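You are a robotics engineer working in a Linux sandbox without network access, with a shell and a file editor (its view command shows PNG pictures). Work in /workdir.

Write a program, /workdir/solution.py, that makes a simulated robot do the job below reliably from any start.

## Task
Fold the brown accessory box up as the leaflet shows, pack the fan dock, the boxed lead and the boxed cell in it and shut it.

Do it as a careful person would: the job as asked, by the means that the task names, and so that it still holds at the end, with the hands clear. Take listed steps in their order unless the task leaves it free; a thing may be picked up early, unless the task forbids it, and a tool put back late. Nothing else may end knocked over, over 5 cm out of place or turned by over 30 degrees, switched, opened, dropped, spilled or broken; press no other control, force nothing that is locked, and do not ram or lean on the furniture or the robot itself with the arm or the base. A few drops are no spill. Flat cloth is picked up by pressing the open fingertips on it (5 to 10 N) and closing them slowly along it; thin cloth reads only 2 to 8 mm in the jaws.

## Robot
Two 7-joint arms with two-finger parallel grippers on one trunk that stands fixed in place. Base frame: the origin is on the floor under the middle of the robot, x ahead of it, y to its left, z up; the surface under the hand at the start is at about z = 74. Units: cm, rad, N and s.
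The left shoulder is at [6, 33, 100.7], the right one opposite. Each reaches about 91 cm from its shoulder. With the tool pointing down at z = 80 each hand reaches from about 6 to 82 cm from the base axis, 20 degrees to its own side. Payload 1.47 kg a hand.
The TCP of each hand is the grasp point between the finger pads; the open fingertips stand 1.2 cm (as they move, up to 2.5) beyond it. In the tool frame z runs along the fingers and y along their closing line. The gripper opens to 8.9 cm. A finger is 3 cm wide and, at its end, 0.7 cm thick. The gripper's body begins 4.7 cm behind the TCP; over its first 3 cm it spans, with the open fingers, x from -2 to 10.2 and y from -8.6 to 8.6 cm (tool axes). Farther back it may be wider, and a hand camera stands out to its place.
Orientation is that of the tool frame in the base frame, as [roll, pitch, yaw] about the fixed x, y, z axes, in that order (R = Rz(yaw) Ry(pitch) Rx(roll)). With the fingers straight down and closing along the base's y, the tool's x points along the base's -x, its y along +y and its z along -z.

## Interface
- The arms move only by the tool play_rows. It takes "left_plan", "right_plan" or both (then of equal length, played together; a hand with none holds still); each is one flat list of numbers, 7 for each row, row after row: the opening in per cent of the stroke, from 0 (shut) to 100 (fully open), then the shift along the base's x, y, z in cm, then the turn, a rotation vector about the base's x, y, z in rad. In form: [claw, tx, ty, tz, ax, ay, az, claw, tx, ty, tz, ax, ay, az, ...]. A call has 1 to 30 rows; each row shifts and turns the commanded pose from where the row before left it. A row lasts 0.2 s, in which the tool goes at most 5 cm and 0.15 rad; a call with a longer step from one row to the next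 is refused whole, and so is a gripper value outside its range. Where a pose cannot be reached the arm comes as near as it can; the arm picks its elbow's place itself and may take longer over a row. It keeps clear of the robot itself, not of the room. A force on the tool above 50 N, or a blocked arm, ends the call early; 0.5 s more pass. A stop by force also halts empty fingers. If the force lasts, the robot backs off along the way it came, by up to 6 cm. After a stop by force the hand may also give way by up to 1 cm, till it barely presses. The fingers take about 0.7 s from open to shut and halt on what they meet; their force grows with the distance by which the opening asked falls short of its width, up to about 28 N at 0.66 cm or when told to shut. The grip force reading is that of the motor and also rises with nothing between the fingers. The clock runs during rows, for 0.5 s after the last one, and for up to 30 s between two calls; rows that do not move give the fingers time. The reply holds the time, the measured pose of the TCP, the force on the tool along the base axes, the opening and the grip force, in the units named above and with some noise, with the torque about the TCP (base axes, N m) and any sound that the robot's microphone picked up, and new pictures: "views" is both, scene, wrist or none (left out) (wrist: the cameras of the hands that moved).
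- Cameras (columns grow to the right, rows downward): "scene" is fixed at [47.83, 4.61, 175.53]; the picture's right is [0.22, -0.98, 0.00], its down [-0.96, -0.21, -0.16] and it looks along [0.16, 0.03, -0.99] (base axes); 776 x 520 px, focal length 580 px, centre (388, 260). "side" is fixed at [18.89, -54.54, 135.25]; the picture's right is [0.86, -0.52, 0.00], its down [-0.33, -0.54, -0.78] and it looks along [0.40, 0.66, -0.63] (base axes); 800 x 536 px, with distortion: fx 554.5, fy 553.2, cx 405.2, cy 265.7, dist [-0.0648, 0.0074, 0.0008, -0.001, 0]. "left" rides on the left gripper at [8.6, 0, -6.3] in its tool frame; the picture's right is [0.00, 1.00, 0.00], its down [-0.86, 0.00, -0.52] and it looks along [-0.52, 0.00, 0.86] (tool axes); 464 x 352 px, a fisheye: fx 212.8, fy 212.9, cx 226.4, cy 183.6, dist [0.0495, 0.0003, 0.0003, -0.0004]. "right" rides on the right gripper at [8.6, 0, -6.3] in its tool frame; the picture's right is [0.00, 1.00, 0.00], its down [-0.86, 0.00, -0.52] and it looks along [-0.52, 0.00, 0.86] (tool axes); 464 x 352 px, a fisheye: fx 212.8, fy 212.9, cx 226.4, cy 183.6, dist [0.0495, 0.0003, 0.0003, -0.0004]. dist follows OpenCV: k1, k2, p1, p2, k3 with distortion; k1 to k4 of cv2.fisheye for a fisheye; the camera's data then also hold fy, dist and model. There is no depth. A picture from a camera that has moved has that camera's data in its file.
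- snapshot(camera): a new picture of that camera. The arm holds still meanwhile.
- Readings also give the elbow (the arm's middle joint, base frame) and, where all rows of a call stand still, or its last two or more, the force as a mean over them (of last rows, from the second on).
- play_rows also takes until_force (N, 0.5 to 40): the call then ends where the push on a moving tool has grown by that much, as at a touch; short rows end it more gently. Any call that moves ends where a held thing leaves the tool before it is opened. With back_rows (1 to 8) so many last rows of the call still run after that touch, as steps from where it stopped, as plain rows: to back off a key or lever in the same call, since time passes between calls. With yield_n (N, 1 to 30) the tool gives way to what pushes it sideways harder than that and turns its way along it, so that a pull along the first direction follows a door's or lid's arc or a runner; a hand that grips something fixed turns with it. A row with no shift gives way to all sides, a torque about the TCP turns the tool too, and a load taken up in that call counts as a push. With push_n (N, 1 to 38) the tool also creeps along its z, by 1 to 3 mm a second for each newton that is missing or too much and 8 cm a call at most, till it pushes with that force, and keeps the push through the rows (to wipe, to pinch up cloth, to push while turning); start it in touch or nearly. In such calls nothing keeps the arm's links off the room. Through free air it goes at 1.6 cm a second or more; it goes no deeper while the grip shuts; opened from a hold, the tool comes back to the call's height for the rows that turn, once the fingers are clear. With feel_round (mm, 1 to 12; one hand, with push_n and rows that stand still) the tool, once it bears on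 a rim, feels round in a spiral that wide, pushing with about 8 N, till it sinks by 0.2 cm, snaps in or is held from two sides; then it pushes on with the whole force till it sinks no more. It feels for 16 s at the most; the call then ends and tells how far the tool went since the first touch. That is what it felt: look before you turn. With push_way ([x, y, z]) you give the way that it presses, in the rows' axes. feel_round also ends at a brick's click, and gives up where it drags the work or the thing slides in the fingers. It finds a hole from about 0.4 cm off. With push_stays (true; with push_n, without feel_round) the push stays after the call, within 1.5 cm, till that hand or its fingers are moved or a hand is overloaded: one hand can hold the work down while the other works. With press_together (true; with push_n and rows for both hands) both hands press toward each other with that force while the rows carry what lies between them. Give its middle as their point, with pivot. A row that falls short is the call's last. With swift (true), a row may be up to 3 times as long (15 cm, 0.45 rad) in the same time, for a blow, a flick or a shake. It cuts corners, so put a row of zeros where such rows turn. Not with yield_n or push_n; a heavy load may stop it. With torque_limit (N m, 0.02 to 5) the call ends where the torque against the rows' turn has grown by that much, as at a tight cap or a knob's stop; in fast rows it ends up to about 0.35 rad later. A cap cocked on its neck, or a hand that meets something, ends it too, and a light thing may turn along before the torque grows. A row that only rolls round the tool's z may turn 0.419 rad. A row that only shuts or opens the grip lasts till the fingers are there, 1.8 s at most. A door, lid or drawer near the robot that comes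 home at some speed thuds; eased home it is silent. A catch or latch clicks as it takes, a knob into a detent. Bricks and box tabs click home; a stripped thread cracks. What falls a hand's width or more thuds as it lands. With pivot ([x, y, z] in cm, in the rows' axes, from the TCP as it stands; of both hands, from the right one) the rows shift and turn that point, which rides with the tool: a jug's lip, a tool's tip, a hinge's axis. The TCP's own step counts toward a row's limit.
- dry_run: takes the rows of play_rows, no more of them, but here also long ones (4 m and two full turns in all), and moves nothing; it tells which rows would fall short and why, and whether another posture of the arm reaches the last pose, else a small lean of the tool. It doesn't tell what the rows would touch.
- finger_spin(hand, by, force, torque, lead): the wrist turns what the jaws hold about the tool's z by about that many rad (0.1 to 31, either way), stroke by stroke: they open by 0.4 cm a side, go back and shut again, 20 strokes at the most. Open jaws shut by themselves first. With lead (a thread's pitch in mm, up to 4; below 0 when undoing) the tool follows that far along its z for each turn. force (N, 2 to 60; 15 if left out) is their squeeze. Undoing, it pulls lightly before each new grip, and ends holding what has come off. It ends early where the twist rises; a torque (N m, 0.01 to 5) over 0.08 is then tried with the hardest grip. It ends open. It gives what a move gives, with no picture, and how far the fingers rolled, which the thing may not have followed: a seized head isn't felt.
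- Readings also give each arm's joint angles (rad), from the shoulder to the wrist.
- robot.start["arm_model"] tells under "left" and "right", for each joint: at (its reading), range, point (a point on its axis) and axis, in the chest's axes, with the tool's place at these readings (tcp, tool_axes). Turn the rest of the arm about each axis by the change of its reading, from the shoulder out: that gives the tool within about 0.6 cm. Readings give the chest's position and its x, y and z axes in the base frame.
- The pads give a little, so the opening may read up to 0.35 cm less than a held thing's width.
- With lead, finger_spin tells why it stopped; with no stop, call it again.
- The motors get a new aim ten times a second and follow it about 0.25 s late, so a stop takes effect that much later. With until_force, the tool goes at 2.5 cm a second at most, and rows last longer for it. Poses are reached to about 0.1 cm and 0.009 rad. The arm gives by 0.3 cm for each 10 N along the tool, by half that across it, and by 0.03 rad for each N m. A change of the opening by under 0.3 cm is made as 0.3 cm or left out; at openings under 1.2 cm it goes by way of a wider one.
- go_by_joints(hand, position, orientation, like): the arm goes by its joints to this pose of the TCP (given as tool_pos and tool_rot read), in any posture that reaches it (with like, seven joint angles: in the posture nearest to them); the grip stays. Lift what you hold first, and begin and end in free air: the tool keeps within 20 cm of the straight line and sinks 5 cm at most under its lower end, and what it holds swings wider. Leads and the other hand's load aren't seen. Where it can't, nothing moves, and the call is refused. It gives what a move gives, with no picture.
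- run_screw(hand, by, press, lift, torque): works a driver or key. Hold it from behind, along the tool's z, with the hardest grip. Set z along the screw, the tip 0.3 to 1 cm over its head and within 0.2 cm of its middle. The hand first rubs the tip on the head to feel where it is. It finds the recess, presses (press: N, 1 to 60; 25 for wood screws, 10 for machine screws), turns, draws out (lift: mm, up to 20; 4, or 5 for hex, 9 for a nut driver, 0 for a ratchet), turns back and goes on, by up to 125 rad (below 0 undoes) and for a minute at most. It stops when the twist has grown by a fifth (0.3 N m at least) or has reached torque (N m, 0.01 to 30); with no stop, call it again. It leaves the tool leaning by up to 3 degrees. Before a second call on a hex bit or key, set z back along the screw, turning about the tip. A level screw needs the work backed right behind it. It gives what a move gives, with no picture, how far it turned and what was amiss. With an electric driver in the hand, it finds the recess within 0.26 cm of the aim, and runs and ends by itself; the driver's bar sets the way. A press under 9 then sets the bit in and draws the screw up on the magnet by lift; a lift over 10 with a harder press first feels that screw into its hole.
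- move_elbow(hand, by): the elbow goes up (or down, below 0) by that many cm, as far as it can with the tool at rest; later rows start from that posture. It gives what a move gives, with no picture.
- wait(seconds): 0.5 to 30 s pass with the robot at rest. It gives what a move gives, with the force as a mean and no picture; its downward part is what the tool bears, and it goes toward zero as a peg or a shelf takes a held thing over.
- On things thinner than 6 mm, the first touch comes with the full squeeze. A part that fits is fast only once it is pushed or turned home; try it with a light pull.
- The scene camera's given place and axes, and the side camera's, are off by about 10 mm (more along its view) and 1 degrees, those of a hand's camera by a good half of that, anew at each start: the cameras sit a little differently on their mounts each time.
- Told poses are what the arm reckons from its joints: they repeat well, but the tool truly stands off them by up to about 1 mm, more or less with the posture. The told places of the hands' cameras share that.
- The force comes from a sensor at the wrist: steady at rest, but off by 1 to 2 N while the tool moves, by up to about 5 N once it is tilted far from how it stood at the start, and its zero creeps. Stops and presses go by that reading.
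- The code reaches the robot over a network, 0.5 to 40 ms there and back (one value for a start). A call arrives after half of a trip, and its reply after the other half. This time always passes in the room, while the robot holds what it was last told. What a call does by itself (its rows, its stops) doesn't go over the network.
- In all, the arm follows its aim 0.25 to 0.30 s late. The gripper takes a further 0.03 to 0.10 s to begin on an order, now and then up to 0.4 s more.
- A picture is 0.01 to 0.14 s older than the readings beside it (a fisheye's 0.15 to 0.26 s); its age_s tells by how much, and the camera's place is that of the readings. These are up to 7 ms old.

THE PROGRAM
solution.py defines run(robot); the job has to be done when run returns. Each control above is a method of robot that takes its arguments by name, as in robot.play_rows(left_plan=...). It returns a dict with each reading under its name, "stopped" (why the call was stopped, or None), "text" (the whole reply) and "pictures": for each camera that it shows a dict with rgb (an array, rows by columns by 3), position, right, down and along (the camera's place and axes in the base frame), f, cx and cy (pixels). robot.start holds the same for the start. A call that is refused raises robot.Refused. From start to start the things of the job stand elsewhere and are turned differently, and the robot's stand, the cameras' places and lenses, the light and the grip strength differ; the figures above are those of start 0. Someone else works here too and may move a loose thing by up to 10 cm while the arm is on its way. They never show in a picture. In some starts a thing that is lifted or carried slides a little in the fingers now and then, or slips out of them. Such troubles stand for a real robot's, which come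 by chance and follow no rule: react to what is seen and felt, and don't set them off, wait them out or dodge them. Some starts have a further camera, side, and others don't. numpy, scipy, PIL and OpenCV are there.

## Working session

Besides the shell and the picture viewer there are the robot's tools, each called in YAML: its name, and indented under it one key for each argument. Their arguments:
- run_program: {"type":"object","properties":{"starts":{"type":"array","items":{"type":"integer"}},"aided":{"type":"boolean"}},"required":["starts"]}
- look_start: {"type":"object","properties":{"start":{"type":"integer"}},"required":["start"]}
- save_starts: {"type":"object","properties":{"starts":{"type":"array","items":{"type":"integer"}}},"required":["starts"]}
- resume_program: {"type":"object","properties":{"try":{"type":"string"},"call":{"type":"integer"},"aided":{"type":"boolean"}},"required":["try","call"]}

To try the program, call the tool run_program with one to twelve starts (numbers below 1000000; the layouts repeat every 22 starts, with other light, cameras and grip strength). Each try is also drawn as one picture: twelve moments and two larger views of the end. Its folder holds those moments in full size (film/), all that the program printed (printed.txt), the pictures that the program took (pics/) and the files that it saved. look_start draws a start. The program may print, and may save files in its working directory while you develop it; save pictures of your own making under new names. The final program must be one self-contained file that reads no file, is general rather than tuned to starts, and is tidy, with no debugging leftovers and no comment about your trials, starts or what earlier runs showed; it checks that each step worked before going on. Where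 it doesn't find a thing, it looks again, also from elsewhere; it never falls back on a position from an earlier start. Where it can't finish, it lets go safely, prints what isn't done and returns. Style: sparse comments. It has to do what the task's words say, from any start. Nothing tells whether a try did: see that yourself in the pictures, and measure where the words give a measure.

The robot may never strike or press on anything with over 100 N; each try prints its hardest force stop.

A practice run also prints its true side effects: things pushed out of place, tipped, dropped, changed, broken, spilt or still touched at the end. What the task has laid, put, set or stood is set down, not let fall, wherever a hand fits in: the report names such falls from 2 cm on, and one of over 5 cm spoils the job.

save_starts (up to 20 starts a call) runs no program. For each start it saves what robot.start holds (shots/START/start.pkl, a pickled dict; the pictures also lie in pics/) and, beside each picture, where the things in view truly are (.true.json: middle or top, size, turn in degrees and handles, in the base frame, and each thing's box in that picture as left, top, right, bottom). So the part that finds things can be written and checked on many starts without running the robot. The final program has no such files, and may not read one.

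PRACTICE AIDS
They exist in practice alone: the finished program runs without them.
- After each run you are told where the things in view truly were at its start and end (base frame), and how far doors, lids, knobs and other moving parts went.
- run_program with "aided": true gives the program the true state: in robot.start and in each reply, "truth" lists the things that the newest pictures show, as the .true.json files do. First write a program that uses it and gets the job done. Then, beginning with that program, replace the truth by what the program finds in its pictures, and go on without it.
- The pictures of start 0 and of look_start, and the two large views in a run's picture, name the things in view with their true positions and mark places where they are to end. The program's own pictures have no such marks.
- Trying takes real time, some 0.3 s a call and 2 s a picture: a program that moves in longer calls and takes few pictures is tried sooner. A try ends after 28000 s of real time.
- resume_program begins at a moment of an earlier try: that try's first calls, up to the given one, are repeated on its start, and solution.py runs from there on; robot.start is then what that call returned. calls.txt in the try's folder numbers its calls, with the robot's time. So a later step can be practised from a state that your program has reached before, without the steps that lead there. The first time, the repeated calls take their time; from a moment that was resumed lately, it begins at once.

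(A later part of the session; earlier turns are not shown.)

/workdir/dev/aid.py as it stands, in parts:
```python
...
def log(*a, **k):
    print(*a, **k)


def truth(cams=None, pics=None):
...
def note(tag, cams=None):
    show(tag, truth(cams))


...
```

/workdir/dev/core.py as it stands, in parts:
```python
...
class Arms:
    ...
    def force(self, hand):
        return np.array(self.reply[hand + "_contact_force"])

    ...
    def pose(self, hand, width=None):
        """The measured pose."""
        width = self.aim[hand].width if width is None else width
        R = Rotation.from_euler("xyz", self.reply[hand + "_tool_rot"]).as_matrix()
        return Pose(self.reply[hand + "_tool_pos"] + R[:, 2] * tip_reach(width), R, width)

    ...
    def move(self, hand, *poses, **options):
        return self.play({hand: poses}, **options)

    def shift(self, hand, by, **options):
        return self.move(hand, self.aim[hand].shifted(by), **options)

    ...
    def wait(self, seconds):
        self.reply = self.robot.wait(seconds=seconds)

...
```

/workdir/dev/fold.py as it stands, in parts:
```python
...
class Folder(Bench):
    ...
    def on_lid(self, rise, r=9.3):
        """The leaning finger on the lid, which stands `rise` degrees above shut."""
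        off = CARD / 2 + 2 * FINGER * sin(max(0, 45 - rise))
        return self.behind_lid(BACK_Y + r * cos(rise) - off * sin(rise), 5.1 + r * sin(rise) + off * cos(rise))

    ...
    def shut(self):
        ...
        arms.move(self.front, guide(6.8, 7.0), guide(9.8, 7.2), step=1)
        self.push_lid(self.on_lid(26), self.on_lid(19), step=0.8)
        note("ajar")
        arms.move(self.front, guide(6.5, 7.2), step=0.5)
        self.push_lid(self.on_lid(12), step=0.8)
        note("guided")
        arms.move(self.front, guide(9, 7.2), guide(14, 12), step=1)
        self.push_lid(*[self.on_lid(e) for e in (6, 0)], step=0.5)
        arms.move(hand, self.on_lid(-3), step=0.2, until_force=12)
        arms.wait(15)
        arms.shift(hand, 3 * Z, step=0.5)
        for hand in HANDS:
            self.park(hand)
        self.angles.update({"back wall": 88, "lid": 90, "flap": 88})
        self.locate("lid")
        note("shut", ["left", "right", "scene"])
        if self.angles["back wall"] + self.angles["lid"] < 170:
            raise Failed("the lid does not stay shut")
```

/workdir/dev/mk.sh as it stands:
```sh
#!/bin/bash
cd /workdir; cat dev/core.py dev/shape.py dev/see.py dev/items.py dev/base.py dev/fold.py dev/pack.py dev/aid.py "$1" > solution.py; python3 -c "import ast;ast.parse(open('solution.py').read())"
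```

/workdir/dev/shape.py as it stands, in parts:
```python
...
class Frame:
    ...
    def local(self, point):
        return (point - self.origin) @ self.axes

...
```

```bash
cd /workdir && cat dev/mk.py && python3 - <<'E'
import re
s=open('dev/fold.py').read()
s=s.replace('''        arms.move(hand, self.on_lid(-3), step=0.2, until_force=12)
        arms.wait(15)
        arms.shift(hand, 3 * Z, step=0.5)
''','''        log(arms.force(hand), self.box.local(arms.pose(hand).tip), end="")
        note("level")
        arms.move(hand, self.on_lid(-3), step=0.2, until_force=12)
        arms.wait(15)
        log(arms.force(hand), self.box.local(arms.pose(hand).tip), end="")
        note("pressed")
        arms.shift(hand, 3 * Z, step=0.5)
        note("let up")
''')
open('dev/fold.py','w').write(s)
E
python3 dev/mk.py resume runs/070_start120 668 12
```

```text
"""mk.py final | mk.py dev [extra.py] | mk.py resume FOLDER CALL FIRST [LAST] [extra.py]"""
import sys,re,ast,pickle
parts='core shape see items base fold pack job'.split()
s=''.join(open('/workdir/dev/%s.py'%p).read() for p in parts)
a=sys.argv[1:]
if a[0]=='final':
    s=''.join(l for l in s.splitlines(True) if not re.match(r'\s*(log|note)\(',l) and not l.rstrip().endswith('# dev'))
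else:
    s+=open('/workdir/dev/aid.py').read()
    if a[0]=='resume':
        s+='STATE=%r\nFIRST=%s\n'%(pickle.load(open('/workdir/runs/%s/state_%04d.pkl'%(a[1],int(a[2])),'rb')),a[3])
        if len(a)>4 and a[4].isdigit(): s+='LAST_STEP=%s\n'%a[4]
    if a[-1].endswith('.py'): s+=open(a[-1]).read()
ast.parse(s); open('/workdir/solution.py','w').write(s); print(len(s.splitlines()),'lines')Traceback (most recent call last):
  File "/workdir/dev/mk.py", line 11, in <module>
    s+='STATE=%r\nFIRST=%s\n'%(pickle.load(open('/workdir/runs/%s/state_%04d.pkl'%(a[1],int(a[2])),'rb')),a[3])
                                           ~~~~^^^^^^^^^^^^^^^^^^^^^^^^^^^^^^^^^^^^^^^^^^^^^^^^^^^^^^^^^
FileNotFoundError: [Errno 2] No such file or directory: '/workdir/runs/runs/070_start120/state_0668.pkl'
```

resume_program:
  try: "070_start120"
  call: 668
  aided: true

```text
start 120: the program crashed; ended at 966 s after 9 calls; force stops 0; side effects: none; picture: runs/071_start120/film.png
truly, at the start (base frame, cm): brown accessory box middle [53.2, 15.7, 74.1], turned 157.0 degrees; fan dock middle [49.6, 37.2, 75.0], turned -28.0 degrees; brown accessory box inside top [53.2, 15.5, 74.3], turned 157.0 degrees; boxed lead middle [49.6, 47.5, 74.9], turned 10.0 degrees; boxed cell middle [54.0, -35.3, 75.0], turned 10.0 degrees; brown accessory box left back ear middle [60.2, 1.2, 74.1], turned to 0.0 degrees (shut 90.0, open 0.0); brown accessory box left lid wing middle [55.2, -8.0, 74.1], turned to 0.0 degrees (shut 90.0, open 0.0); brown accessory box back wall middle [49.1, 5.9, 74.1], turned to -0.0 degrees (shut 90.0, open 0.0); brown accessory box lid middle [45.1, -3.4, 74.1], turned to -0.0 degrees (shut 90.0, open 0.0); brown accessory box left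 side middle [64.4, 10.9, 74.1], turned to 0.0 degrees (shut 90.0, open 0.0); brown accessory box lid flap middle [41.4, -12.3, 74.1], turned to 0.0 degrees (shut 90.0, open 0.0); brown accessory box right lid wing middle [34.8, 0.6, 74.1], turned to 0.0 degrees (shut 90.0, open 0.0); brown accessory box right back ear middle [38.0, 10.7, 74.1], turned to 0.0 degrees (shut 90.0, open 0.0); brown accessory box right front ear middle [46.3, 30.3, 74.1], turned to -0.0 degrees (shut 90.0, open 0.0); box leaflet middle [85.4, 9.9, 87.3], turned -82.0 degrees; brown accessory box left front ear middle [68.6, 20.8, 74.1], turned to -0.0 degrees (shut 90.0, open 0.0)
truly, at the end (base frame, cm): brown accessory box middle [51.6, 6.0, 74.1], turned -179.0 degrees; fan dock middle [56.3, 6.0, 75.3], turned 1.0 degrees; brown accessory box inside top [51.6, 5.8, 74.3], turned -179.0 degrees; boxed lead middle [48.4, 8.3, 75.2], turned 1.0 degrees; boxed cell middle [48.4, 3.0, 75.3], turned 1.0 degrees; brown accessory box right side middle [41.9, 5.8, 76.6], turned to 88.8 degrees (shut 90.0, open 0.0); brown accessory box right lid wing middle [42.9, -10.4, 84.3], turned to 96.6 degrees (shut 90.0, open 0.0); brown accessory box wall top middle [51.4, 13.9, 79.1], turned to 82.1 degrees (shut 90.0, open 0.0); brown accessory box right back ear middle [44.8, -1.9, 76.7], turned to 90.5 degrees (shut 90.0, open 0.0); brown accessory box right front ear middle [44.6, 13.7, 76.7], turned to 89.6 degrees (shut 90.0, open 0.0); brown accessory box inner wall middle [51.4, 13.5, 76.7], turned to 96.9 degrees (shut 90.0, open 0.0); brown accessory box front wall middle [51.4, 14.2, 76.6], turned to 89.5 degrees (shut 90.0, open 0.0); brown accessory box lid middle [51.9, -11.3, 82.8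], turned to 0.3 degrees (shut 90.0, open 0.0); brown accessory box lid flap middle [52.0, -15.6, 89.6], turned to 84.0 degrees (shut 90.0, open 0.0); brown accessory box back wall middle [51.8, -4.0, 75.8], turned to 43.1 degrees (shut 90.0, open 0.0); brown accessory box left back ear middle [58.7, -1.6, 76.7], turned to 92.5 degrees (shut 90.0, open 0.0)
truly, parts that move: brown accessory box left back ear turns from 90 (shut) to 0 (open) degrees: 0 at the start, -2.5 to 158 on the way, 92.5 at the end; brown accessory box left lid wing turns from 90 (shut) to 0 (open) degrees: 0 at the start, 0 to 162.5 on the way, 96.4 at the end; brown accessory box back wall turns from 90 (shut) to 0 (open) degrees: -0 at the start, -0.2 to 90.6 on the way, 43.1 at the end; brown accessory box lid turns from 90 (shut) to 0 (open) degrees: -0 at the start, -0.7 to 14.9 on the way, 0.3 at the end; brown accessory box left side turns from 90 (shut) to 0 (open) degrees: 0 at the start, 0 to 135.7 on the way, 88.8 at the end; brown accessory box lid flap turns from 90 (shut) to 0 (open) degrees: 0 at the start, -0.1 to 141.9 on the way, 84 at the end; brown accessory box right lid wing turns from 90 (shut) to 0 (open) degrees: 0 at the start, 0 to 162.7 on the way, 96.6 at the end; brown accessory box right back ear turns from 90 (shut) to 0 (open) degrees: 0 at the start, -6.9 to 154.9 on the way, 90.5 at the end
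Traceback (most recent call last):
  File "solution.py", line 1636, in run
    plain_run(ROBOT[0])
    ~~~~~~~~~^^^^^^^^^^
  File "solution.py", line 1502, in run
    step()
    ~~~~^^
  File "solution.py", line 1442, in prepare
    self.survey()
    ~~~~~~~~~~~^^
  File "solution.py", line 756, in survey
    views += self.views(hand)
             ~~~~~~~~~~^^^^^^
  File "solution.py", line 711, in views
    return [self.view(camera) for camera in cameras]
            ~~~~~~~~~^^^^^^^^
  File "solution.py", line 1592, in view
    return View(camera, p, {h: self.arms.links(h) for h in HANDS}, self.mounts[camera], self.greys.get(camera))
                                                                   ~~~~~~~~~~~^^^^^^^^
KeyError: 'left'
```

```bash
cd /workdir && python3 dev/mk.py resume 070_start120 668 12
```

```text
1676 lines
```

resume_program:
  try: "070_start120"
  call: 668
  aided: true

```text
start 120: the program ran to its end; ended at 1037 s after 56 calls; force stops 0; side effects: none; picture: runs/072_start120/film.png
truly, at the start (base frame, cm): brown accessory box middle [53.2, 15.7, 74.1], turned 157.0 degrees; fan dock middle [49.6, 37.2, 75.0], turned -28.0 degrees; brown accessory box inside top [53.2, 15.5, 74.3], turned 157.0 degrees; boxed lead middle [49.6, 47.5, 74.9], turned 10.0 degrees; boxed cell middle [54.0, -35.3, 75.0], turned 10.0 degrees; brown accessory box left back ear middle [60.2, 1.2, 74.1], turned to 0.0 degrees (shut 90.0, open 0.0); brown accessory box left lid wing middle [55.2, -8.0, 74.1], turned to 0.0 degrees (shut 90.0, open 0.0); brown accessory box back wall middle [49.1, 5.9, 74.1], turned to -0.0 degrees (shut 90.0, open 0.0); brown accessory box lid middle [45.1, -3.4, 74.1], turned to -0.0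 degrees (shut 90.0, open 0.0); brown accessory box left side middle [64.4, 10.9, 74.1], turned to 0.0 degrees (shut 90.0, open 0.0); brown accessory box lid flap middle [41.4, -12.3, 74.1], turned to 0.0 degrees (shut 90.0, open 0.0); brown accessory box right lid wing middle [34.8, 0.6, 74.1], turned to 0.0 degrees (shut 90.0, open 0.0); brown accessory box right back ear middle [38.0, 10.7, 74.1], turned to 0.0 degrees (shut 90.0, open 0.0); brown accessory box right front ear middle [46.3, 30.3, 74.1], turned to -0.0 degrees (shut 90.0, open 0.0); box leaflet middle [85.4, 9.9, 87.3], turned -82.0 degrees; brown accessory box left front ear middle [68.6, 20.8, 74.1], turned to -0.0 degrees (shut 90.0, open 0.0)
truly, at the end (base frame, cm): brown accessory box middle [51.6, 6.0, 74.1], turned -179.0 degrees; fan dock middle [56.3, 5.9, 75.3], turned 0.0 degrees; brown accessory box inside top [51.6, 5.8, 74.3], turned -179.0 degrees; boxed lead middle [48.5, 8.3, 75.2], turned 1.0 degrees; boxed cell middle [48.4, 2.9, 75.3], turned 1.0 degrees; brown accessory box wall top middle [51.5, 13.8, 79.1], turned to 82.5 degrees (shut 90.0, open 0.0); brown accessory box front wall middle [51.5, 14.2, 76.6], turned to 89.5 degrees (shut 90.0, open 0.0); brown accessory box lid flap middle [51.5, 13.0, 77.7], turned to 88.9 degrees (shut 90.0, open 0.0); brown accessory box inner wall middle [51.5, 13.5, 76.7], turned to 96.6 degrees (shut 90.0, open 0.0); brown accessory box right lid wing middle [42.7, 5.5, 77.5], turned to 96.6 degrees (shut 90.0, open 0.0); brown accessory box right side middle [42.0, 5.8, 76.6], turned to 89.4 degrees (shut 90.0, open 0.0); brown accessory box lid middle [51.6, 5.3, 79.4], turned to 90.3 degrees (shut 90.0, open 0.0); brown accessory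 box right back ear middle [44.9, -2.0, 76.6], turned to 89.6 degrees (shut 90.0, open 0.0); brown accessory box left lid wing middle [60.6, 5.8, 77.5], turned to 96.3 degrees (shut 90.0, open 0.0); brown accessory box back wall middle [51.8, -2.3, 76.6], turned to 87.3 degrees (shut 90.0, open 0.0); brown accessory box left side middle [61.3, 6.2, 76.6], turned to 89.5 degrees (shut 90.0, open 0.0)
truly, parts that move: brown accessory box left back ear turns from 90 (shut) to 0 (open) degrees: 0 at the start, 0 to 92.5 on the way, 89.7 at the end; brown accessory box left lid wing turns from 90 (shut) to 0 (open) degrees: 0 at the start, 0 to 96.4 on the way, 96.3 at the end; brown accessory box back wall turns from 90 (shut) to 0 (open) degrees: -0 at the start, -0 to 90.6 on the way, 87.3 at the end; brown accessory box lid turns from 90 (shut) to 0 (open) degrees: -0 at the start, -0 to 91.5 on the way, 90.3 at the end; brown accessory box left side turns from 90 (shut) to 0 (open) degrees: 0 at the start, 0 to 89.5 on the way, 89.5 at the end; brown accessory box lid flap turns from 90 (shut) to 0 (open) degrees: 0 at the start, 0 to 106.2 on the way, 88.9 at the end; brown accessory box right lid wing turns from 90 (shut) to 0 (open) degrees: 0 at the start, 0 to 96.6 on the way, 96.6 at the end; brown accessory box right back ear turns from 90 (shut) to 0 (open) degrees: 0 at the start, 0 to 90.8 on the way, 89.6 at the end
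The box is folded, packed and shut.
```

```bash
cd /workdir && cat runs/072_start120/log.txt; ls runs/072_start120/pics | tail -8
```

```text
== shut the box
   located 0.96 err [-0.02  0.06] -0.2 FBE 87/0 NFE 87/0 WT 45/82 BW 43/43 [look #7] 51.6 6.0 -179 t0 nS=89 fS=89 fFE=90 nBE=90 FW=90 WT=82 IW=97 BW=43 FL=84 nW=97 fW=96
   pressed [-8.1  1.3 20.3] 2.246   hold [-2.8  1.3 21.2] [0.06 8.17 5.1 ]
   located 0.92 err [-0.05  0.06] -0.0 NFE 86/0 WT 47/82 [look #16]  fBE=92
 [up #23] 51.6 6.0 -179 t1 BW=91 LID=15
 [half #26] 51.6 6.0 -179 t0 LID=55
 [ajar #30]  LID=69
 [guided #34]  LID=75 FL=106
[ 1.6 -2.4  1.9] [0.09 0.61 5.74] [level #38]  LID=88 FL=92
[ 0.7 -1.1  1.7] [0.09 0.7  5.31] [pressed #42]  LID=92 FL=89
 [let up #45]  fBE=90 BW=87
   located 0.97 err [ 0.04 -0.07] 0.2 NFE 85/0 WT 47/82 L 90/90 [look #53]  
 [shut #56]  
The box is folded, packed and shut.
779_scene.json
779_scene.png
780_left.json
780_left.png
781_right.json
781_right.png
782_scene.json
782_scene.png
```

```bash
cd /workdir && cat > tmp/x1.py <<'E'

OldJob = Job
class Job(OldJob):
    def shut(self):
        OldJob.shut(self)
        for _ in range(5):
            self.arms.wait(20)
            s = truth(["scene"])
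            print({k: s[k]["now"] for k in ("lid", "back wall", "lid flap") if k in s})
E
python3 dev/mk.py resume 070_start120 668 12 tmp/x1.py; grep -h "LID=.*look\|L [0-9]*/" runs/06[3-9]*/log.txt runs/070*/log.txt | grep " L " | cut -c1-140
```

```text
1685 lines
   located 1.00 err [ 0.17 -0.03] -0.1 L 91/90 [look #645]  fBE=91 BW=87 LID=90 FL=89
   located 0.99 err [0.12 0.09] -0.4 L 90/90 [look #736]  BW=87 LID=90 FL=89
   located 1.00 err [0.   0.07] 0.1 WT 47/83 L 91/91 [look #656]  nBE=90 BW=87 LID=91 FL=88
   located 0.99 err [ 0.31 -0.  ] -0.0 L 91/90 [look #634]  BW=87 LID=90 FL=89
   located 1.04 err [0.14 0.02] 0.1 WT 47/82 L 91/91 [look #736]  BW=88 LID=91 FL=88
   located 1.00 err [ 0.09 -0.12] 0.2 WT 49/81 L 89/90 [look #683]  BW=87 LID=90 FL=89
   located 1.00 err [0.1 0. ] 0.0 WT 61/82 L 93/91 [look #662]  nBE=90 fBE=90 BW=87 LID=91 FL=88
   located 0.97 err [0.03 0.04] 0.0 L 92/90 [look #678] 54.0 5.9 -179 t0 BW=87 LID=90 FL=89
   located 1.01 err [ 0.03 -0.1 ] -0.2 L 89/90 [look #665]  BW=87 LID=90 FL=89
   located 0.98 err [ 0.33 -0.  ] 0.1 L 92/91 [look #655]  fBE=91 BW=87 LID=91 FL=89
   located 0.96 err [ 0.12 -0.01] -0.4 L 96/91 [look #683]  BW=87 LID=91 FL=89
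   located 0.96 err [-0.01  0.25] 0.2 L 93/90 [look #668]  BW=87 LID=90 FL=89
   located 0.95 err [-0.02 -0.07] 0.2 WT 46/83 L 87/86 [look #715]  LID=86 FL=91
   located 0.97 err [0.08 0.07] 0.1 L 92/91 [look #722]  nBE=91 WT=81 BW=87 LID=91 FL=89
   located 0.97 err [ 0.13 -0.02] 0.4 WT 52/84 L 94/91 [look #649] 53.1 6.1 -179 t0 BW=87 LID=91 FL=89
```

resume_program:
  try: "070_start120"
  call: 668
  aided: true

```text
start 120: the program ran to its end; ended at 1141 s after 66 calls; force stops 0; side effects: none; picture: runs/073_start120/film.png
truly, at the start (base frame, cm): brown accessory box middle [53.2, 15.7, 74.1], turned 157.0 degrees; fan dock middle [49.6, 37.2, 75.0], turned -28.0 degrees; brown accessory box inside top [53.2, 15.5, 74.3], turned 157.0 degrees; boxed lead middle [49.6, 47.5, 74.9], turned 10.0 degrees; boxed cell middle [54.0, -35.3, 75.0], turned 10.0 degrees; brown accessory box left back ear middle [60.2, 1.2, 74.1], turned to 0.0 degrees (shut 90.0, open 0.0); brown accessory box left lid wing middle [55.2, -8.0, 74.1], turned to 0.0 degrees (shut 90.0, open 0.0); brown accessory box back wall middle [49.1, 5.9, 74.1], turned to -0.0 degrees (shut 90.0, open 0.0); brown accessory box lid middle [45.1, -3.4, 74.1], turned to -0.0 degrees (shut 90.0, open 0.0); brown accessory box left side middle [64.4, 10.9, 74.1], turned to 0.0 degrees (shut 90.0, open 0.0); brown accessory box lid flap middle [41.4, -12.3, 74.1], turned to 0.0 degrees (shut 90.0, open 0.0); brown accessory box right lid wing middle [34.8, 0.6, 74.1], turned to 0.0 degrees (shut 90.0, open 0.0); brown accessory box right back ear middle [38.0, 10.7, 74.1], turned to 0.0 degrees (shut 90.0, open 0.0); brown accessory box right front ear middle [46.3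, 30.3, 74.1], turned to -0.0 degrees (shut 90.0, open 0.0); box leaflet middle [85.4, 9.9, 87.3], turned -82.0 degrees; brown accessory box left front ear middle [68.6, 20.8, 74.1], turned to -0.0 degrees (shut 90.0, open 0.0)
truly, at the end (base frame, cm): brown accessory box middle [51.6, 6.0, 74.1], turned -179.0 degrees; fan dock middle [56.3, 6.0, 75.3], turned 0.0 degrees; brown accessory box inside top [51.6, 5.8, 74.3], turned -179.0 degrees; boxed lead middle [48.5, 8.3, 75.2], turned 1.0 degrees; boxed cell middle [48.4, 3.0, 75.3], turned 1.0 degrees; brown accessory box wall top middle [51.5, 13.9, 79.1], turned to 82.5 degrees (shut 90.0, open 0.0); brown accessory box lid flap middle [51.5, 13.0, 78.4], turned to 90.4 degrees (shut 90.0, open 0.0); brown accessory box front wall middle [51.5, 14.2, 76.6], turned to 89.5 degrees (shut 90.0, open 0.0); brown accessory box inner wall middle [51.5, 13.5, 76.7], turned to 96.6 degrees (shut 90.0, open 0.0); brown accessory box right lid wing middle [42.6, 5.5, 77.9], turned to 96.6 degrees (shut 90.0, open 0.0); brown accessory box right side middle [41.9, 5.8, 76.6], turned to 89.3 degrees (shut 90.0, open 0.0); brown accessory box lid middle [51.6, 5.2, 79.7], turned to 87.9 degrees (shut 90.0, open 0.0); brown accessory box right back ear middle [44.8, -2.0, 76.6], turned to 89.4 degrees (shut 90.0, open 0.0); brown accessory box left lid wing middle [60.6, 5.9, 77.9], turned to 96.3 degrees (shut 90.0, open 0.0); brown accessory box back wall middle [51.8, -2.3, 76.6], turned to 87.1 degrees (shut 90.0, open 0.0); brown accessory box left side middle [61.3, 6.2, 76.6], turned to 89.4 degrees (shut 90.0, open 0.0)
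truly, parts that move: brown accessory box left back ear turns from 90 (shut) to 0 (open) degrees: 0 at the start, 0 to 92.5 on the way, 89.4 at the end; brown accessory box left lid wing turns from 90 (shut) to 0 (open) degrees: 0 at the start, 0 to 96.4 on the way, 96.3 at the end; brown accessory box back wall turns from 90 (shut) to 0 (open) degrees: -0 at the start, -0 to 90.6 on the way, 87.1 at the end; brown accessory box lid turns from 90 (shut) to 0 (open) degrees: -0 at the start, -0 to 91 on the way, 87.9 at the end; brown accessory box left side turns from 90 (shut) to 0 (open) degrees: 0 at the start, 0 to 89.4 on the way, 89.4 at the end; brown accessory box lid flap turns from 90 (shut) to 0 (open) degrees: 0 at the start, 0 to 106.7 on the way, 90.4 at the end; brown accessory box right lid wing turns from 90 (shut) to 0 (open) degrees: 0 at the start, 0 to 96.6 on the way, 96.6 at the end; brown accessory box right back ear turns from 90 (shut) to 0 (open) degrees: 0 at the start, 0 to 90.7 on the way, 89.4 at the end
The box is folded, packed and shut.
```

```bash
cd /workdir && cat runs/073_start120/log.txt
```

```text
== shut the box
   located 0.96 err [-0.03  0.05] -0.1 FBE 87/0 NFE 87/0 WT 45/82 BW 43/43 [look #7] 51.6 6.0 -179 t0 nS=89 fS=89 fFE=90 nBE=90 FW=90 WT=82 IW=97 BW=43 FL=84 nW=97 fW=96
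   pressed [-8.4  1.8 20.6] 2.248   hold [-1.8 -0.3 20.5] [0.09 8.27 5.07]
   located 0.93 err [-0.05  0.06] 0.0 NFE 86/0 WT 47/82 [look #16]  fBE=92
 [up #23] 51.6 6.0 -179 t1 BW=91 LID=14
 [half #26] 51.6 6.0 -179 t0 LID=54
 [ajar #30]  LID=69
 [guided #34]  LID=75 FL=107
[ 1.6 -2.4  1.1] [0.02 0.57 5.8 ] [level #38]  LID=88 FL=92
[ 0.5 -1.4  0.9] [-0.01  0.56  5.36] [pressed #42]  LID=91 FL=89
 [let up #45]  fBE=89 BW=87 LID=88
   located 0.95 err [ 0.01 -0.03] 0.2 NFE 85/0 WT 47/82 L 89/88 [look #53]  
 [shut #56]  
{'lid': 87.9, 'back wall': 87.1, 'lid flap': 90.4}
{'lid': 87.9, 'back wall': 87.1, 'lid flap': 90.4}
{'lid': 87.9, 'back wall': 87.1, 'lid flap': 90.4}
{'lid': 87.9, 'back wall': 87.1, 'lid flap': 90.4}
{'lid': 87.9, 'back wall': 87.1, 'lid flap': 90.4}
The box is folded, packed and shut.
```

```bash
cd /workdir && sed -n '/== roll/,/== crease/p' runs/070_start121/log.txt | cut -c1-200; for r in runs/06[5-8]* runs/070*; do echo $r $(grep -h squeezed $r/log.txt | awk '{print $1}' | tr '\n' ' '); done
```

```text
== roll the front wall over and lock it
   located 0.87 err [-0.03  0.12] 0.2 [look #257]  
   located 0.90 err [0.05 0.13] 0.1 FW 2/0 WT -5/0 [look #264]  
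   floor 0.05 True (-0.15 0.01 4 4) (-0.23 -0.01 8 5) [over #274] 48.6 5.9 -180 t0 nFE=88 fFE=88 FW=9 WT=129 IW=11
   located 0.89 err [0.15 0.15] -0.0 FW 5/6 WT 81/74 [look #281]  nFE=76 fFE=75 FW=6 WT=74 IW=4
0.32 [-1.8 -2.1  0.8] [clamped #285]  WT=79
0.48 [ 0.6  3.2 -2.7] [bent #288]  nS=76 fS=75 nFE=84 fFE=84 FW=71 WT=40 IW=-1
 [free #293]  nFE=76 fFE=75 FW=37 WT=60 IW=2
   located 0.91 err [0.22 0.18] -0.0 FW 38/37 WT 63/60 [look #299]  
 [backed #302] 48.7 5.9 -180 t0 nFE=98 fFE=99 FW=85
5.72 [-0.5  2.7  1.1] [rolled #304]  FW=87
4.76 [0.3 2.6 0.7] [rolled #306]  nS=79 fS=79 nFE=103 fFE=104 FW=88 WT=63 IW=4
4.52 [-1.4  1.7  4. ] [rolled #308]  nS=86 fS=86 nFE=107 fFE=109 FW=91 WT=77 IW=8
4.24 [0.  0.7 3.7] [rolled #310]  nS=90 fS=91 nFE=102 fFE=103 WT=89
3.76 [-1.   1.9  5.7] [rolled #312]  nFE=93 fFE=93 WT=98 IW=14
3.4 [-1.7  2.8  8.8] [rolled #314]  IW=26
2.84 [-0.4  3.   9.4] [rolled #316]  nFE=90 fFE=90 IW=42
2.12 [-2.9 -4.5  9.8] [squeezed #325]  FW=89 WT=96 IW=63
1.96 [-1.4 -6.1  7.5] [squeezed #334]  WT=90 IW=72
1.92 [-0.7 -4.1  8. ] [squeezed #343] 48.7 6.0 -180 t0 fS=89 WT=88 IW=75
1.68 [-1.8 -3.5  8. ] [squeezed #352]  nS=89 WT=80 IW=87
 [locked #355]  
Could not roll the front wall over and lock it: the inner wall's tabs did not click into their slots
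   located 0.94 err [0.08 0.08] -0.3 [look #365]  nS=86 nFE=85 fFE=85 FW=53 WT=68 IW=46
   pressed [-13.3  -9.7  35.5] 2.105   hold [-3.7 -1.  35.3] [ 0.15 -3.52  0.89]
   located 0.87 err [0.1  0.08] 0.1 [look #374]  fS=86
   located 0.90 err [0.1  0.06] 0.0 FW 55/52 WT 77/68 [look #380]  
 [backed #383] 48.8 6.0 -180 t0 nFE=89 fFE=89 FW=85 WT=63
5.68 [-0.3  2.   1.3] [rolled #385]  
4.84 [0.4 3.  0.2] [rolled #387]  
4.32 [-0.8  2.3  0.8] [rolled #389]  nFE=91 fFE=91 FW=87
4.2 [-0.3  3.   2.1] [rolled #391]  IW=49
3.8 [-0.7  2.6  3.1] [rolled #393]  WT=66 IW=56
3.32 [0.1 2.6 3.1] [rolled #395]  FW=89 WT=76 IW=58
2.8 [0.9 2.4 2.9] [rolled #398]  nS=89 fS=89 WT=90
1.36 [-0.6 -1.1  7.3] [squeezed #407]  nFE=90 fFE=90 WT=72 IW=102
0.96 [1.9 0.6 3.4] [squeezed #417]  IW=107
NOTE 418 play_rows ['heard: click, click']
 [pulled #420]  WT=80 IW=101
 [locked #423]  
== crease the lid's wings and flap
runs/065_start13 1.89 0.92
runs/065_start15 2.09 1.87 1.66 0.94
runs/065_start19 2.03 1.8 1.48 0.92
runs/065_start20
runs/066_start16 1.99 1.65 1.08 0.94
runs/066_start17 1.01
runs/066_start2 0.92
runs/066_start20 1.9 1.9 1.97 2.01 4.69 4.59 4.56 4.56 0.92 0.92 0.92 0.92 0.92 0.92 0.92 0.92
runs/067_start20 1.67 1.56 1.56 1.56 1.73 0.92
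runs/068_start20 2.04 1.67 1.05 0.92
runs/068_start3 1.32 0.92
runs/068_start5 1.79 0.96
runs/068_start8 1.95 1.4 0.95
runs/070_start120 0.97
runs/070_start121 2.12 1.96 1.92 1.68 1.36 0.96
runs/070_start122 1.83 0.96
```

```bash
cd /workdir && sed -n '/== crease/,/== raise the back/p' runs/070_start120/log.txt | cut -c1-220; grep work runs/070_start120/log.txt; cat runs/069_start120/printed.txt; for r in runs/06[5-8]* runs/070*; do echo $r $(grep "^work" $r/log.txt); sed -n '/== crease/,/== raise the back/p' $r/log.txt | grep floor | cut -c1-170; done
```

```text
== crease the lid's wings and flap
   located 0.88 err [0.09 0.03] 0.2 FBE 81/93 [look #351]  
   pressed [-13.3  12.1  36.4] 1.822   hold [-4.5  2.4 35.6] [  0.05 -15.5    0.74]
   located 0.90 err [-0.08  0.03] 0.0 FBE 80/93 [look #363]  
   located 0.85 err [-0.   -0.08] -0.3 FBE 80/93 FWi 1/0 [look #369] 51.4 6.1 -179 t0 
   floor 0.04 True (0.16 0.02 10 0) (0.09 0.15 16 -0) (0.06 0.05 17 1) (0.07 -0.03 17 1)   top [8.8 0.4 3.7] [prised #380] 51.4 6.1 -180 t0 fW=50
   swept [ 0.1 -1.2  4.2] [swept #387] 51.4 6.0 -180 t0 fW=162
   located 0.89 err [ 0.04 -0.01] -0.2 FBE 80/93 FWi 96/97 [look #395]  fW=97
   located 0.89 err [-0.11  0.07] 0.1 FBE 80/93 NWi 1/0 [look #400]  
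   floor 0.04 True (0.91 -0.17 21 14)   top [-0.2  0.1  0.4] [prised #408]  
   swept [ 0.  -0.4  0.4] [swept #415]  
   located 0.91 err [-0.06  0.08] 0.0 FBE 80/93 NWi 1/0 [look #423]  
   floor 0.07 True (0.98 -0.17 23 14)   top [ 0.  -0.3  0.5] [prised #431] 51.5 6.0 -180 t0 
   swept [-0.1 -0.3  0.4] [swept #438]  
   located 0.89 err [-0.15  0.07] 0.0 FBE 80/93 NWi 1/0 [look #446]  
   floor 0.04 True (0.99 -0.18 22 15)   top [-0.4 -0.6  0.2] [prised #454]  WT=81
   swept [-0.3 -0.7  0.3] [swept #461]  
   located 0.89 err [-0.1   0.08] -0.0 FBE 80/93 NWi 1/0 [look #469]  
   floor 0.06 True (0.07 -0.02 7 8) (-0.01 -0.05 14 8) (-0.13 -0.13 22 8)   top [-18.8  -1.6   7.4] [prised #479] 51.5 6.0 -179 t0 nW=35
   swept [-1.8  0.3  4.1] [swept #486]  nW=163
   located 0.88 err [-0.1   0.04] 0.2 FBE 80/93 NWi 97/97 [look #494]  nW=97
   located 0.92 err [-0.07  0.06] -0.0 FBE 80/93 F 1/0 [look #499]  
   floor 0.07 True (-0.04 0.03 4 3) (-0.13 -0.00 10 4) (-0.22 -0.04 18 5) (-0.23 -0.04 19 5)   top [ -1.8 -13.6   8.9] [prised #510] 51.5 6.1 -179 t0 FL=49
   swept [ 1.4 -2.3  3. ] [swept #517]  FL=142
   located 0.91 err [-0.11  0.19] 0.2 FBE 80/92 F 83/84 [look #525]  FL=84
== raise the back wall and the lid
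work [51.  6. 74.] 37.0
Could not crease the lid's wings and flap: the near wing does not stay up
Could not crease the lid's wings and flap: the near wing does not stay up
The box is folded, packed and shut.
runs/065_start13 work [52. 6. 73.98] 37.0
   floor 0.02 True (0.08 0.00 8 1) (-0.02 0.10 16 -0) (-0.04 0.06 16 1) (-0.06 -0.04 18 1) (-0.05 -0.08 17 2)   top [ 9.7 -0.1  3.6] [prised #393]  fW=51
   floor 0.07 True (-0.02 -0.01 6 8) (-0.12 -0.05 14 7) (-0.17 -0.10 19 6)   top [-15.5  -0.5   6.1] [prised #423] 52.6 6.1 -179 t0 nW=39
   floor 0.04 True (0.01 0.01 6 4) (-0.12 -0.02 12 4) (-0.16 -0.05 18 5)   top [ -1.5 -12.4   7.6] [prised #453] 52.6 6.2 -179 t0 FL=50
runs/065_start15 work [45.5 6. 74.03] 22.0
   floor 0.02 True (-0.01 0.02 4 3) (-0.18 0.08 12 0) (-0.22 0.17 17 0) (-0.21 0.12 17 1) (-0.23 -0.02 17 1)   top [ 9.5 -0.2  3.4] [prised #371]  fW=51
   floor 0.05 True (0.04 -0.02 8 10) (-0.05 -0.11 15 8) (-0.12 -0.13 18 7)   top [-14.9  -0.3   7.1] [prised #401] 45.8 6.1 -179 t0 nW=40
   floor 0.06 True (-0.02 0.01 5 4) (-0.15 -0.06 12 5) (-0.26 -0.09 20 3)   top [ -1.4 -12.4   9.1] [prised #431] 45.9 6.1 -179 t0 FL=52
runs/065_start19 work [46. 6. 74.05] 32.0
   floor 0.03 True (0.01 -0.02 6 2) (-0.15 0.11 14 0) (-0.16 0.10 16 1) (-0.13 0.00 17 1) (-0.13 -0.07 16 4) (-0.19 -0.06 20 0)   located 0.92 err [ 0.17 -0.06] -0.0 FBE 
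   floor 0.00 True (-0.04 0.02 5 2) (-0.18 0.12 12 1) (-0.32 0.29 17 2) (-0.34 0.28 19 2)   top [ 7.1 -1.2  3. ] [prised #388]  fW=60
   floor 0.00 True (0.75 -0.16 18 15) (0.73 -0.16 22 11)   top [-0.1 -0.1 -0.3] [prised #417]  
   floor 0.02 True (0.78 -0.21 19 14) (0.77 -0.22 22 13)   top [ 0.  -0.1 -0.5] [prised #441]  
   floor 0.04 True (0.11 -0.05 8 9) (-0.10 -0.10 14 9) (-0.18 -0.17 22 9)   top [-17.2  -0.2   6.5] [prised #469] 46.4 5.9 -179 t0 nW=37
   floor 0.04 True (0.00 -0.03 5 4) (-0.13 -0.06 13 5) (-0.19 -0.08 19 3)   top [ -1.8 -11.6   8.5] [prised #499]  FL=52
runs/065_start20 work [55.5 6. 74.05] 46.5
runs/066_start16 work [53. 6. 74.03] 42.0
   floor 0.02 True (-0.02 0.02 5 3) (-0.17 0.15 13 0) (-0.24 0.13 18 0) (-0.23 0.06 18 1) (-0.25 -0.08 17 1)   top [8.7 0.3 3.3] [prised #413]  fW=52
   floor 0.07 False (0.06 -0.05 6 3) (-0.06 -0.10 13 5) (-0.13 -0.15 17 7)   top [-15.2  -2.6   7.3] [prised #447] 53.3 6.0 -179 t0 nW=44
   floor 0.04 True (0.02 0.01 4 6) (-0.19 -0.00 9 4) (-0.31 -0.05 16 3) (-0.34 -0.07 19 3)   top [ -1.3 -12.5   7. ] [prised #478] 53.4 6.1 -179 t0 FL=48
runs/066_start17 work [53.5 6. 74.02] 36.5
   floor 0.04 True (0.18 0.00 9 -0) (0.06 0.12 17 0) (0.05 0.07 17 0) (0.07 -0.06 17 2)   top [ 8.4 -0.2  3. ] [prised #396]  fW=52
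   floor 0.05 True (-0.05 -0.02 7 6) (-0.16 -0.05 14 7) (-0.23 -0.12 18 8)   top [-15.7  -1.3   6.6] [prised #426] 53.9 5.8 180 t0 nW=41
   floor 0.03 True (-0.17 -0.01 4 6) (-0.24 -0.03 10 5) (-0.33 -0.06 17 4) (-0.34 -0.07 19 4)   top [ -2.9 -12.    8.3] [prised #457] 53.9 5.9 180 t0 FL=50
runs/066_start2 work [53.5 6. 73.99] 36.5
   floor -0.02 True (0.12 0.00 8 0) (0.00 0.16 17 0) (-0.01 0.03 16 1) (0.00 -0.05 17 1) (-0.00 -0.09 17 3)   top [ 9.6 -0.1  4.4] [prised #398]  fW=51
   floor 0.02 True (-0.03 -0.02 7 8) (-0.14 -0.09 14 8) (-0.17 -0.13 19 6)   top [-15.7  -0.7   7.6] [prised #442] 53.8 5.9 -179 t0 nW=40
   floor 0.02 True (-0.02 0.01 4 3) (-0.10 -0.04 10 6) (-0.18 -0.07 17 4) (-0.20 -0.08 19 4)   top [ -1.5 -13.5   8.7] [prised #473]  FL=47
runs/066_start20 work [55.5 6. 74.05] 46.5
runs/067_start20
runs/068_start20 work [55.5 6. 74.04] 46.5
   floor -0.03 True (0.00 -0.09 8 0) (-0.15 0.00 15 0) (-0.15 -0.06 16 1) (-0.18 -0.09 18 0) (-0.17 -0.17 17 2)   top [ 8.  -0.2  3.2] [prised #398]  fW=50
   floor -0.22 False (0.04 -0.30 7 3) (-0.10 -0.44 15 5) (-0.13 -0.47 17 7)   top [-19.1  -3.3   9.3] [prised #429]  nW=42
   floor -0.00 True (-0.04 -0.00 3 4) (-0.17 -0.06 9 5) (-0.23 -0.09 15 3) (-0.26 -0.11 18 4)   top [ -3.4 -12.3   7.2] [prised #460]  FL=48
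runs/068_start3 work [49. 6. 73.99] 32.0
   floor 0.06 True (-0.07 0.05 6 2) (-0.18 0.18 14 0) (-0.21 0.14 17 1) (-0.21 0.00 16 2)   top [ 9.1 -0.2  3.8] [prised #375]  fW=51
   floor 0.09 True (0.12 0.02 9 9) (0.02 -0.06 17 8) (0.00 -0.07 18 6)   top [-15.3   0.3   7. ] [prised #405] 49.3 6.0 -179 t0 nW=41
   floor 0.07 True (0.01 0.05 5 4) (-0.07 -0.01 12 5) (-0.11 -0.05 20 4)   top [ -1.6 -12.9   9. ] [prised #435]  FL=50
runs/068_start5 work [54. 6. 74.04] 37.0
   floor 0.05 True (0.12 0.03 9 0) (0.03 0.11 16 -1) (0.03 0.03 16 1)   top [8.7 1.  3.1] [prised #407]  fW=51
   floor 0.04 True (-0.13 -0.01 6 7) (-0.20 -0.05 12 6) (-0.33 -0.12 19 8)   top [-17.   -0.5   7.5] [prised #437] 54.4 5.9 -179 t0 nW=41
   floor 0.03 True (-0.15 0.02 3 4) (-0.32 -0.02 9 4) (-0.39 -0.02 15 5) (-0.43 -0.04 18 5)   top [ -4.2 -13.2   7.9] [prised #468]  FL=48
runs/068_start8 work [52.5 6. 74.02] 41.5
   floor 0.03 True (0.03 -0.02 8 1) (-0.10 0.06 15 0) (-0.11 0.04 16 1) (-0.15 -0.01 17 1) (-0.14 -0.13 17 2)   top [9.  0.3 4.4] [prised #401] 53.0 5.9 -180 t0 fW=51
   floor -0.18 False (0.02 -0.22 6 3) (-0.05 -0.28 15 6) (-0.09 -0.31 17 8)   top [-8.4 -0.2  4.4] [prised #432] 53.0 5.8 -179 t0 nW=55
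   floor 0.02 True (0.04 0.02 4 4) (-0.08 -0.03 11 4) (-0.19 -0.08 18 5) (-0.21 -0.08 19 4)   top [ -3.4 -12.9   8.7] [prised #463] 53.0 5.9 -179 t0 FL=47
runs/070_start120 work [51. 6. 74.] 37.0
   floor 0.04 True (0.16 0.02 10 0) (0.09 0.15 16 -0) (0.06 0.05 17 1) (0.07 -0.03 17 1)   top [8.8 0.4 3.7] [prised #380] 51.4 6.1 -180 t0 fW=50
   floor 0.04 True (0.91 -0.17 21 14)   top [-0.2  0.1  0.4] [prised #408]  
   floor 0.07 True (0.98 -0.17 23 14)   top [ 0.  -0.3  0.5] [prised #431] 51.5 6.0 -180 t0 
   floor 0.04 True (0.99 -0.18 22 15)   top [-0.4 -0.6  0.2] [prised #454]  WT=81
   floor 0.06 True (0.07 -0.02 7 8) (-0.01 -0.05 14 8) (-0.13 -0.13 22 8)   top [-18.8  -1.6   7.4] [prised #479] 51.5 6.0 -179 t0 nW=35
   floor 0.07 True (-0.04 0.03 4 3) (-0.13 -0.00 10 4) (-0.22 -0.04 18 5) (-0.23 -0.04 19 5)   top [ -1.8 -13.6   8.9] [prised #510] 51.5 6.1 -179 t0 FL=49
runs/070_start121 work [48.5 6. 74.02] 31.5
   floor 0.04 True (0.16 -0.01 8 0) (0.03 0.07 17 -0) (0.04 0.04 16 1) (0.03 -0.06 17 1) (0.02 -0.11 17 2)   top [ 8.7 -0.4  3.9] [prised #457] 48.8 5.9 -180 t0 fW=50
   floor 0.06 True (-0.01 -0.03 6 8) (-0.13 -0.11 13 7) (-0.24 -0.12 19 6)   top [-16.5  -1.1   7.1] [prised #487] 48.8 5.9 -179 t0 nW=40
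   floor 0.01 True (-0.03 -0.01 6 4) (-0.13 -0.05 14 6) (-0.18 -0.06 19 3)   top [ -2.9 -12.5   8.5] [prised #517]  FL=50
runs/070_start122 work [52.5 6. 73.88] 41.5
   floor 0.07 True (0.02 0.09 7 1) (-0.08 0.21 15 0) (-0.10 0.17 16 1)   top [8.  0.3 3.2] [prised #356] 52.9 6.1 -179 t0 fW=51
   floor -0.07 True (0.14 -0.35 9 5) (0.07 -0.41 16 8) (0.05 -0.43 19 6)   top [-12.5  -2.1   6.8] [prised #387]  nW=53
   floor 0.12 True (0.01 0.09 5 4) (-0.09 0.04 11 4) (-0.15 0.03 18 3)   top [ -4.  -12.7   8.1] [prised #417]  FL=48
```

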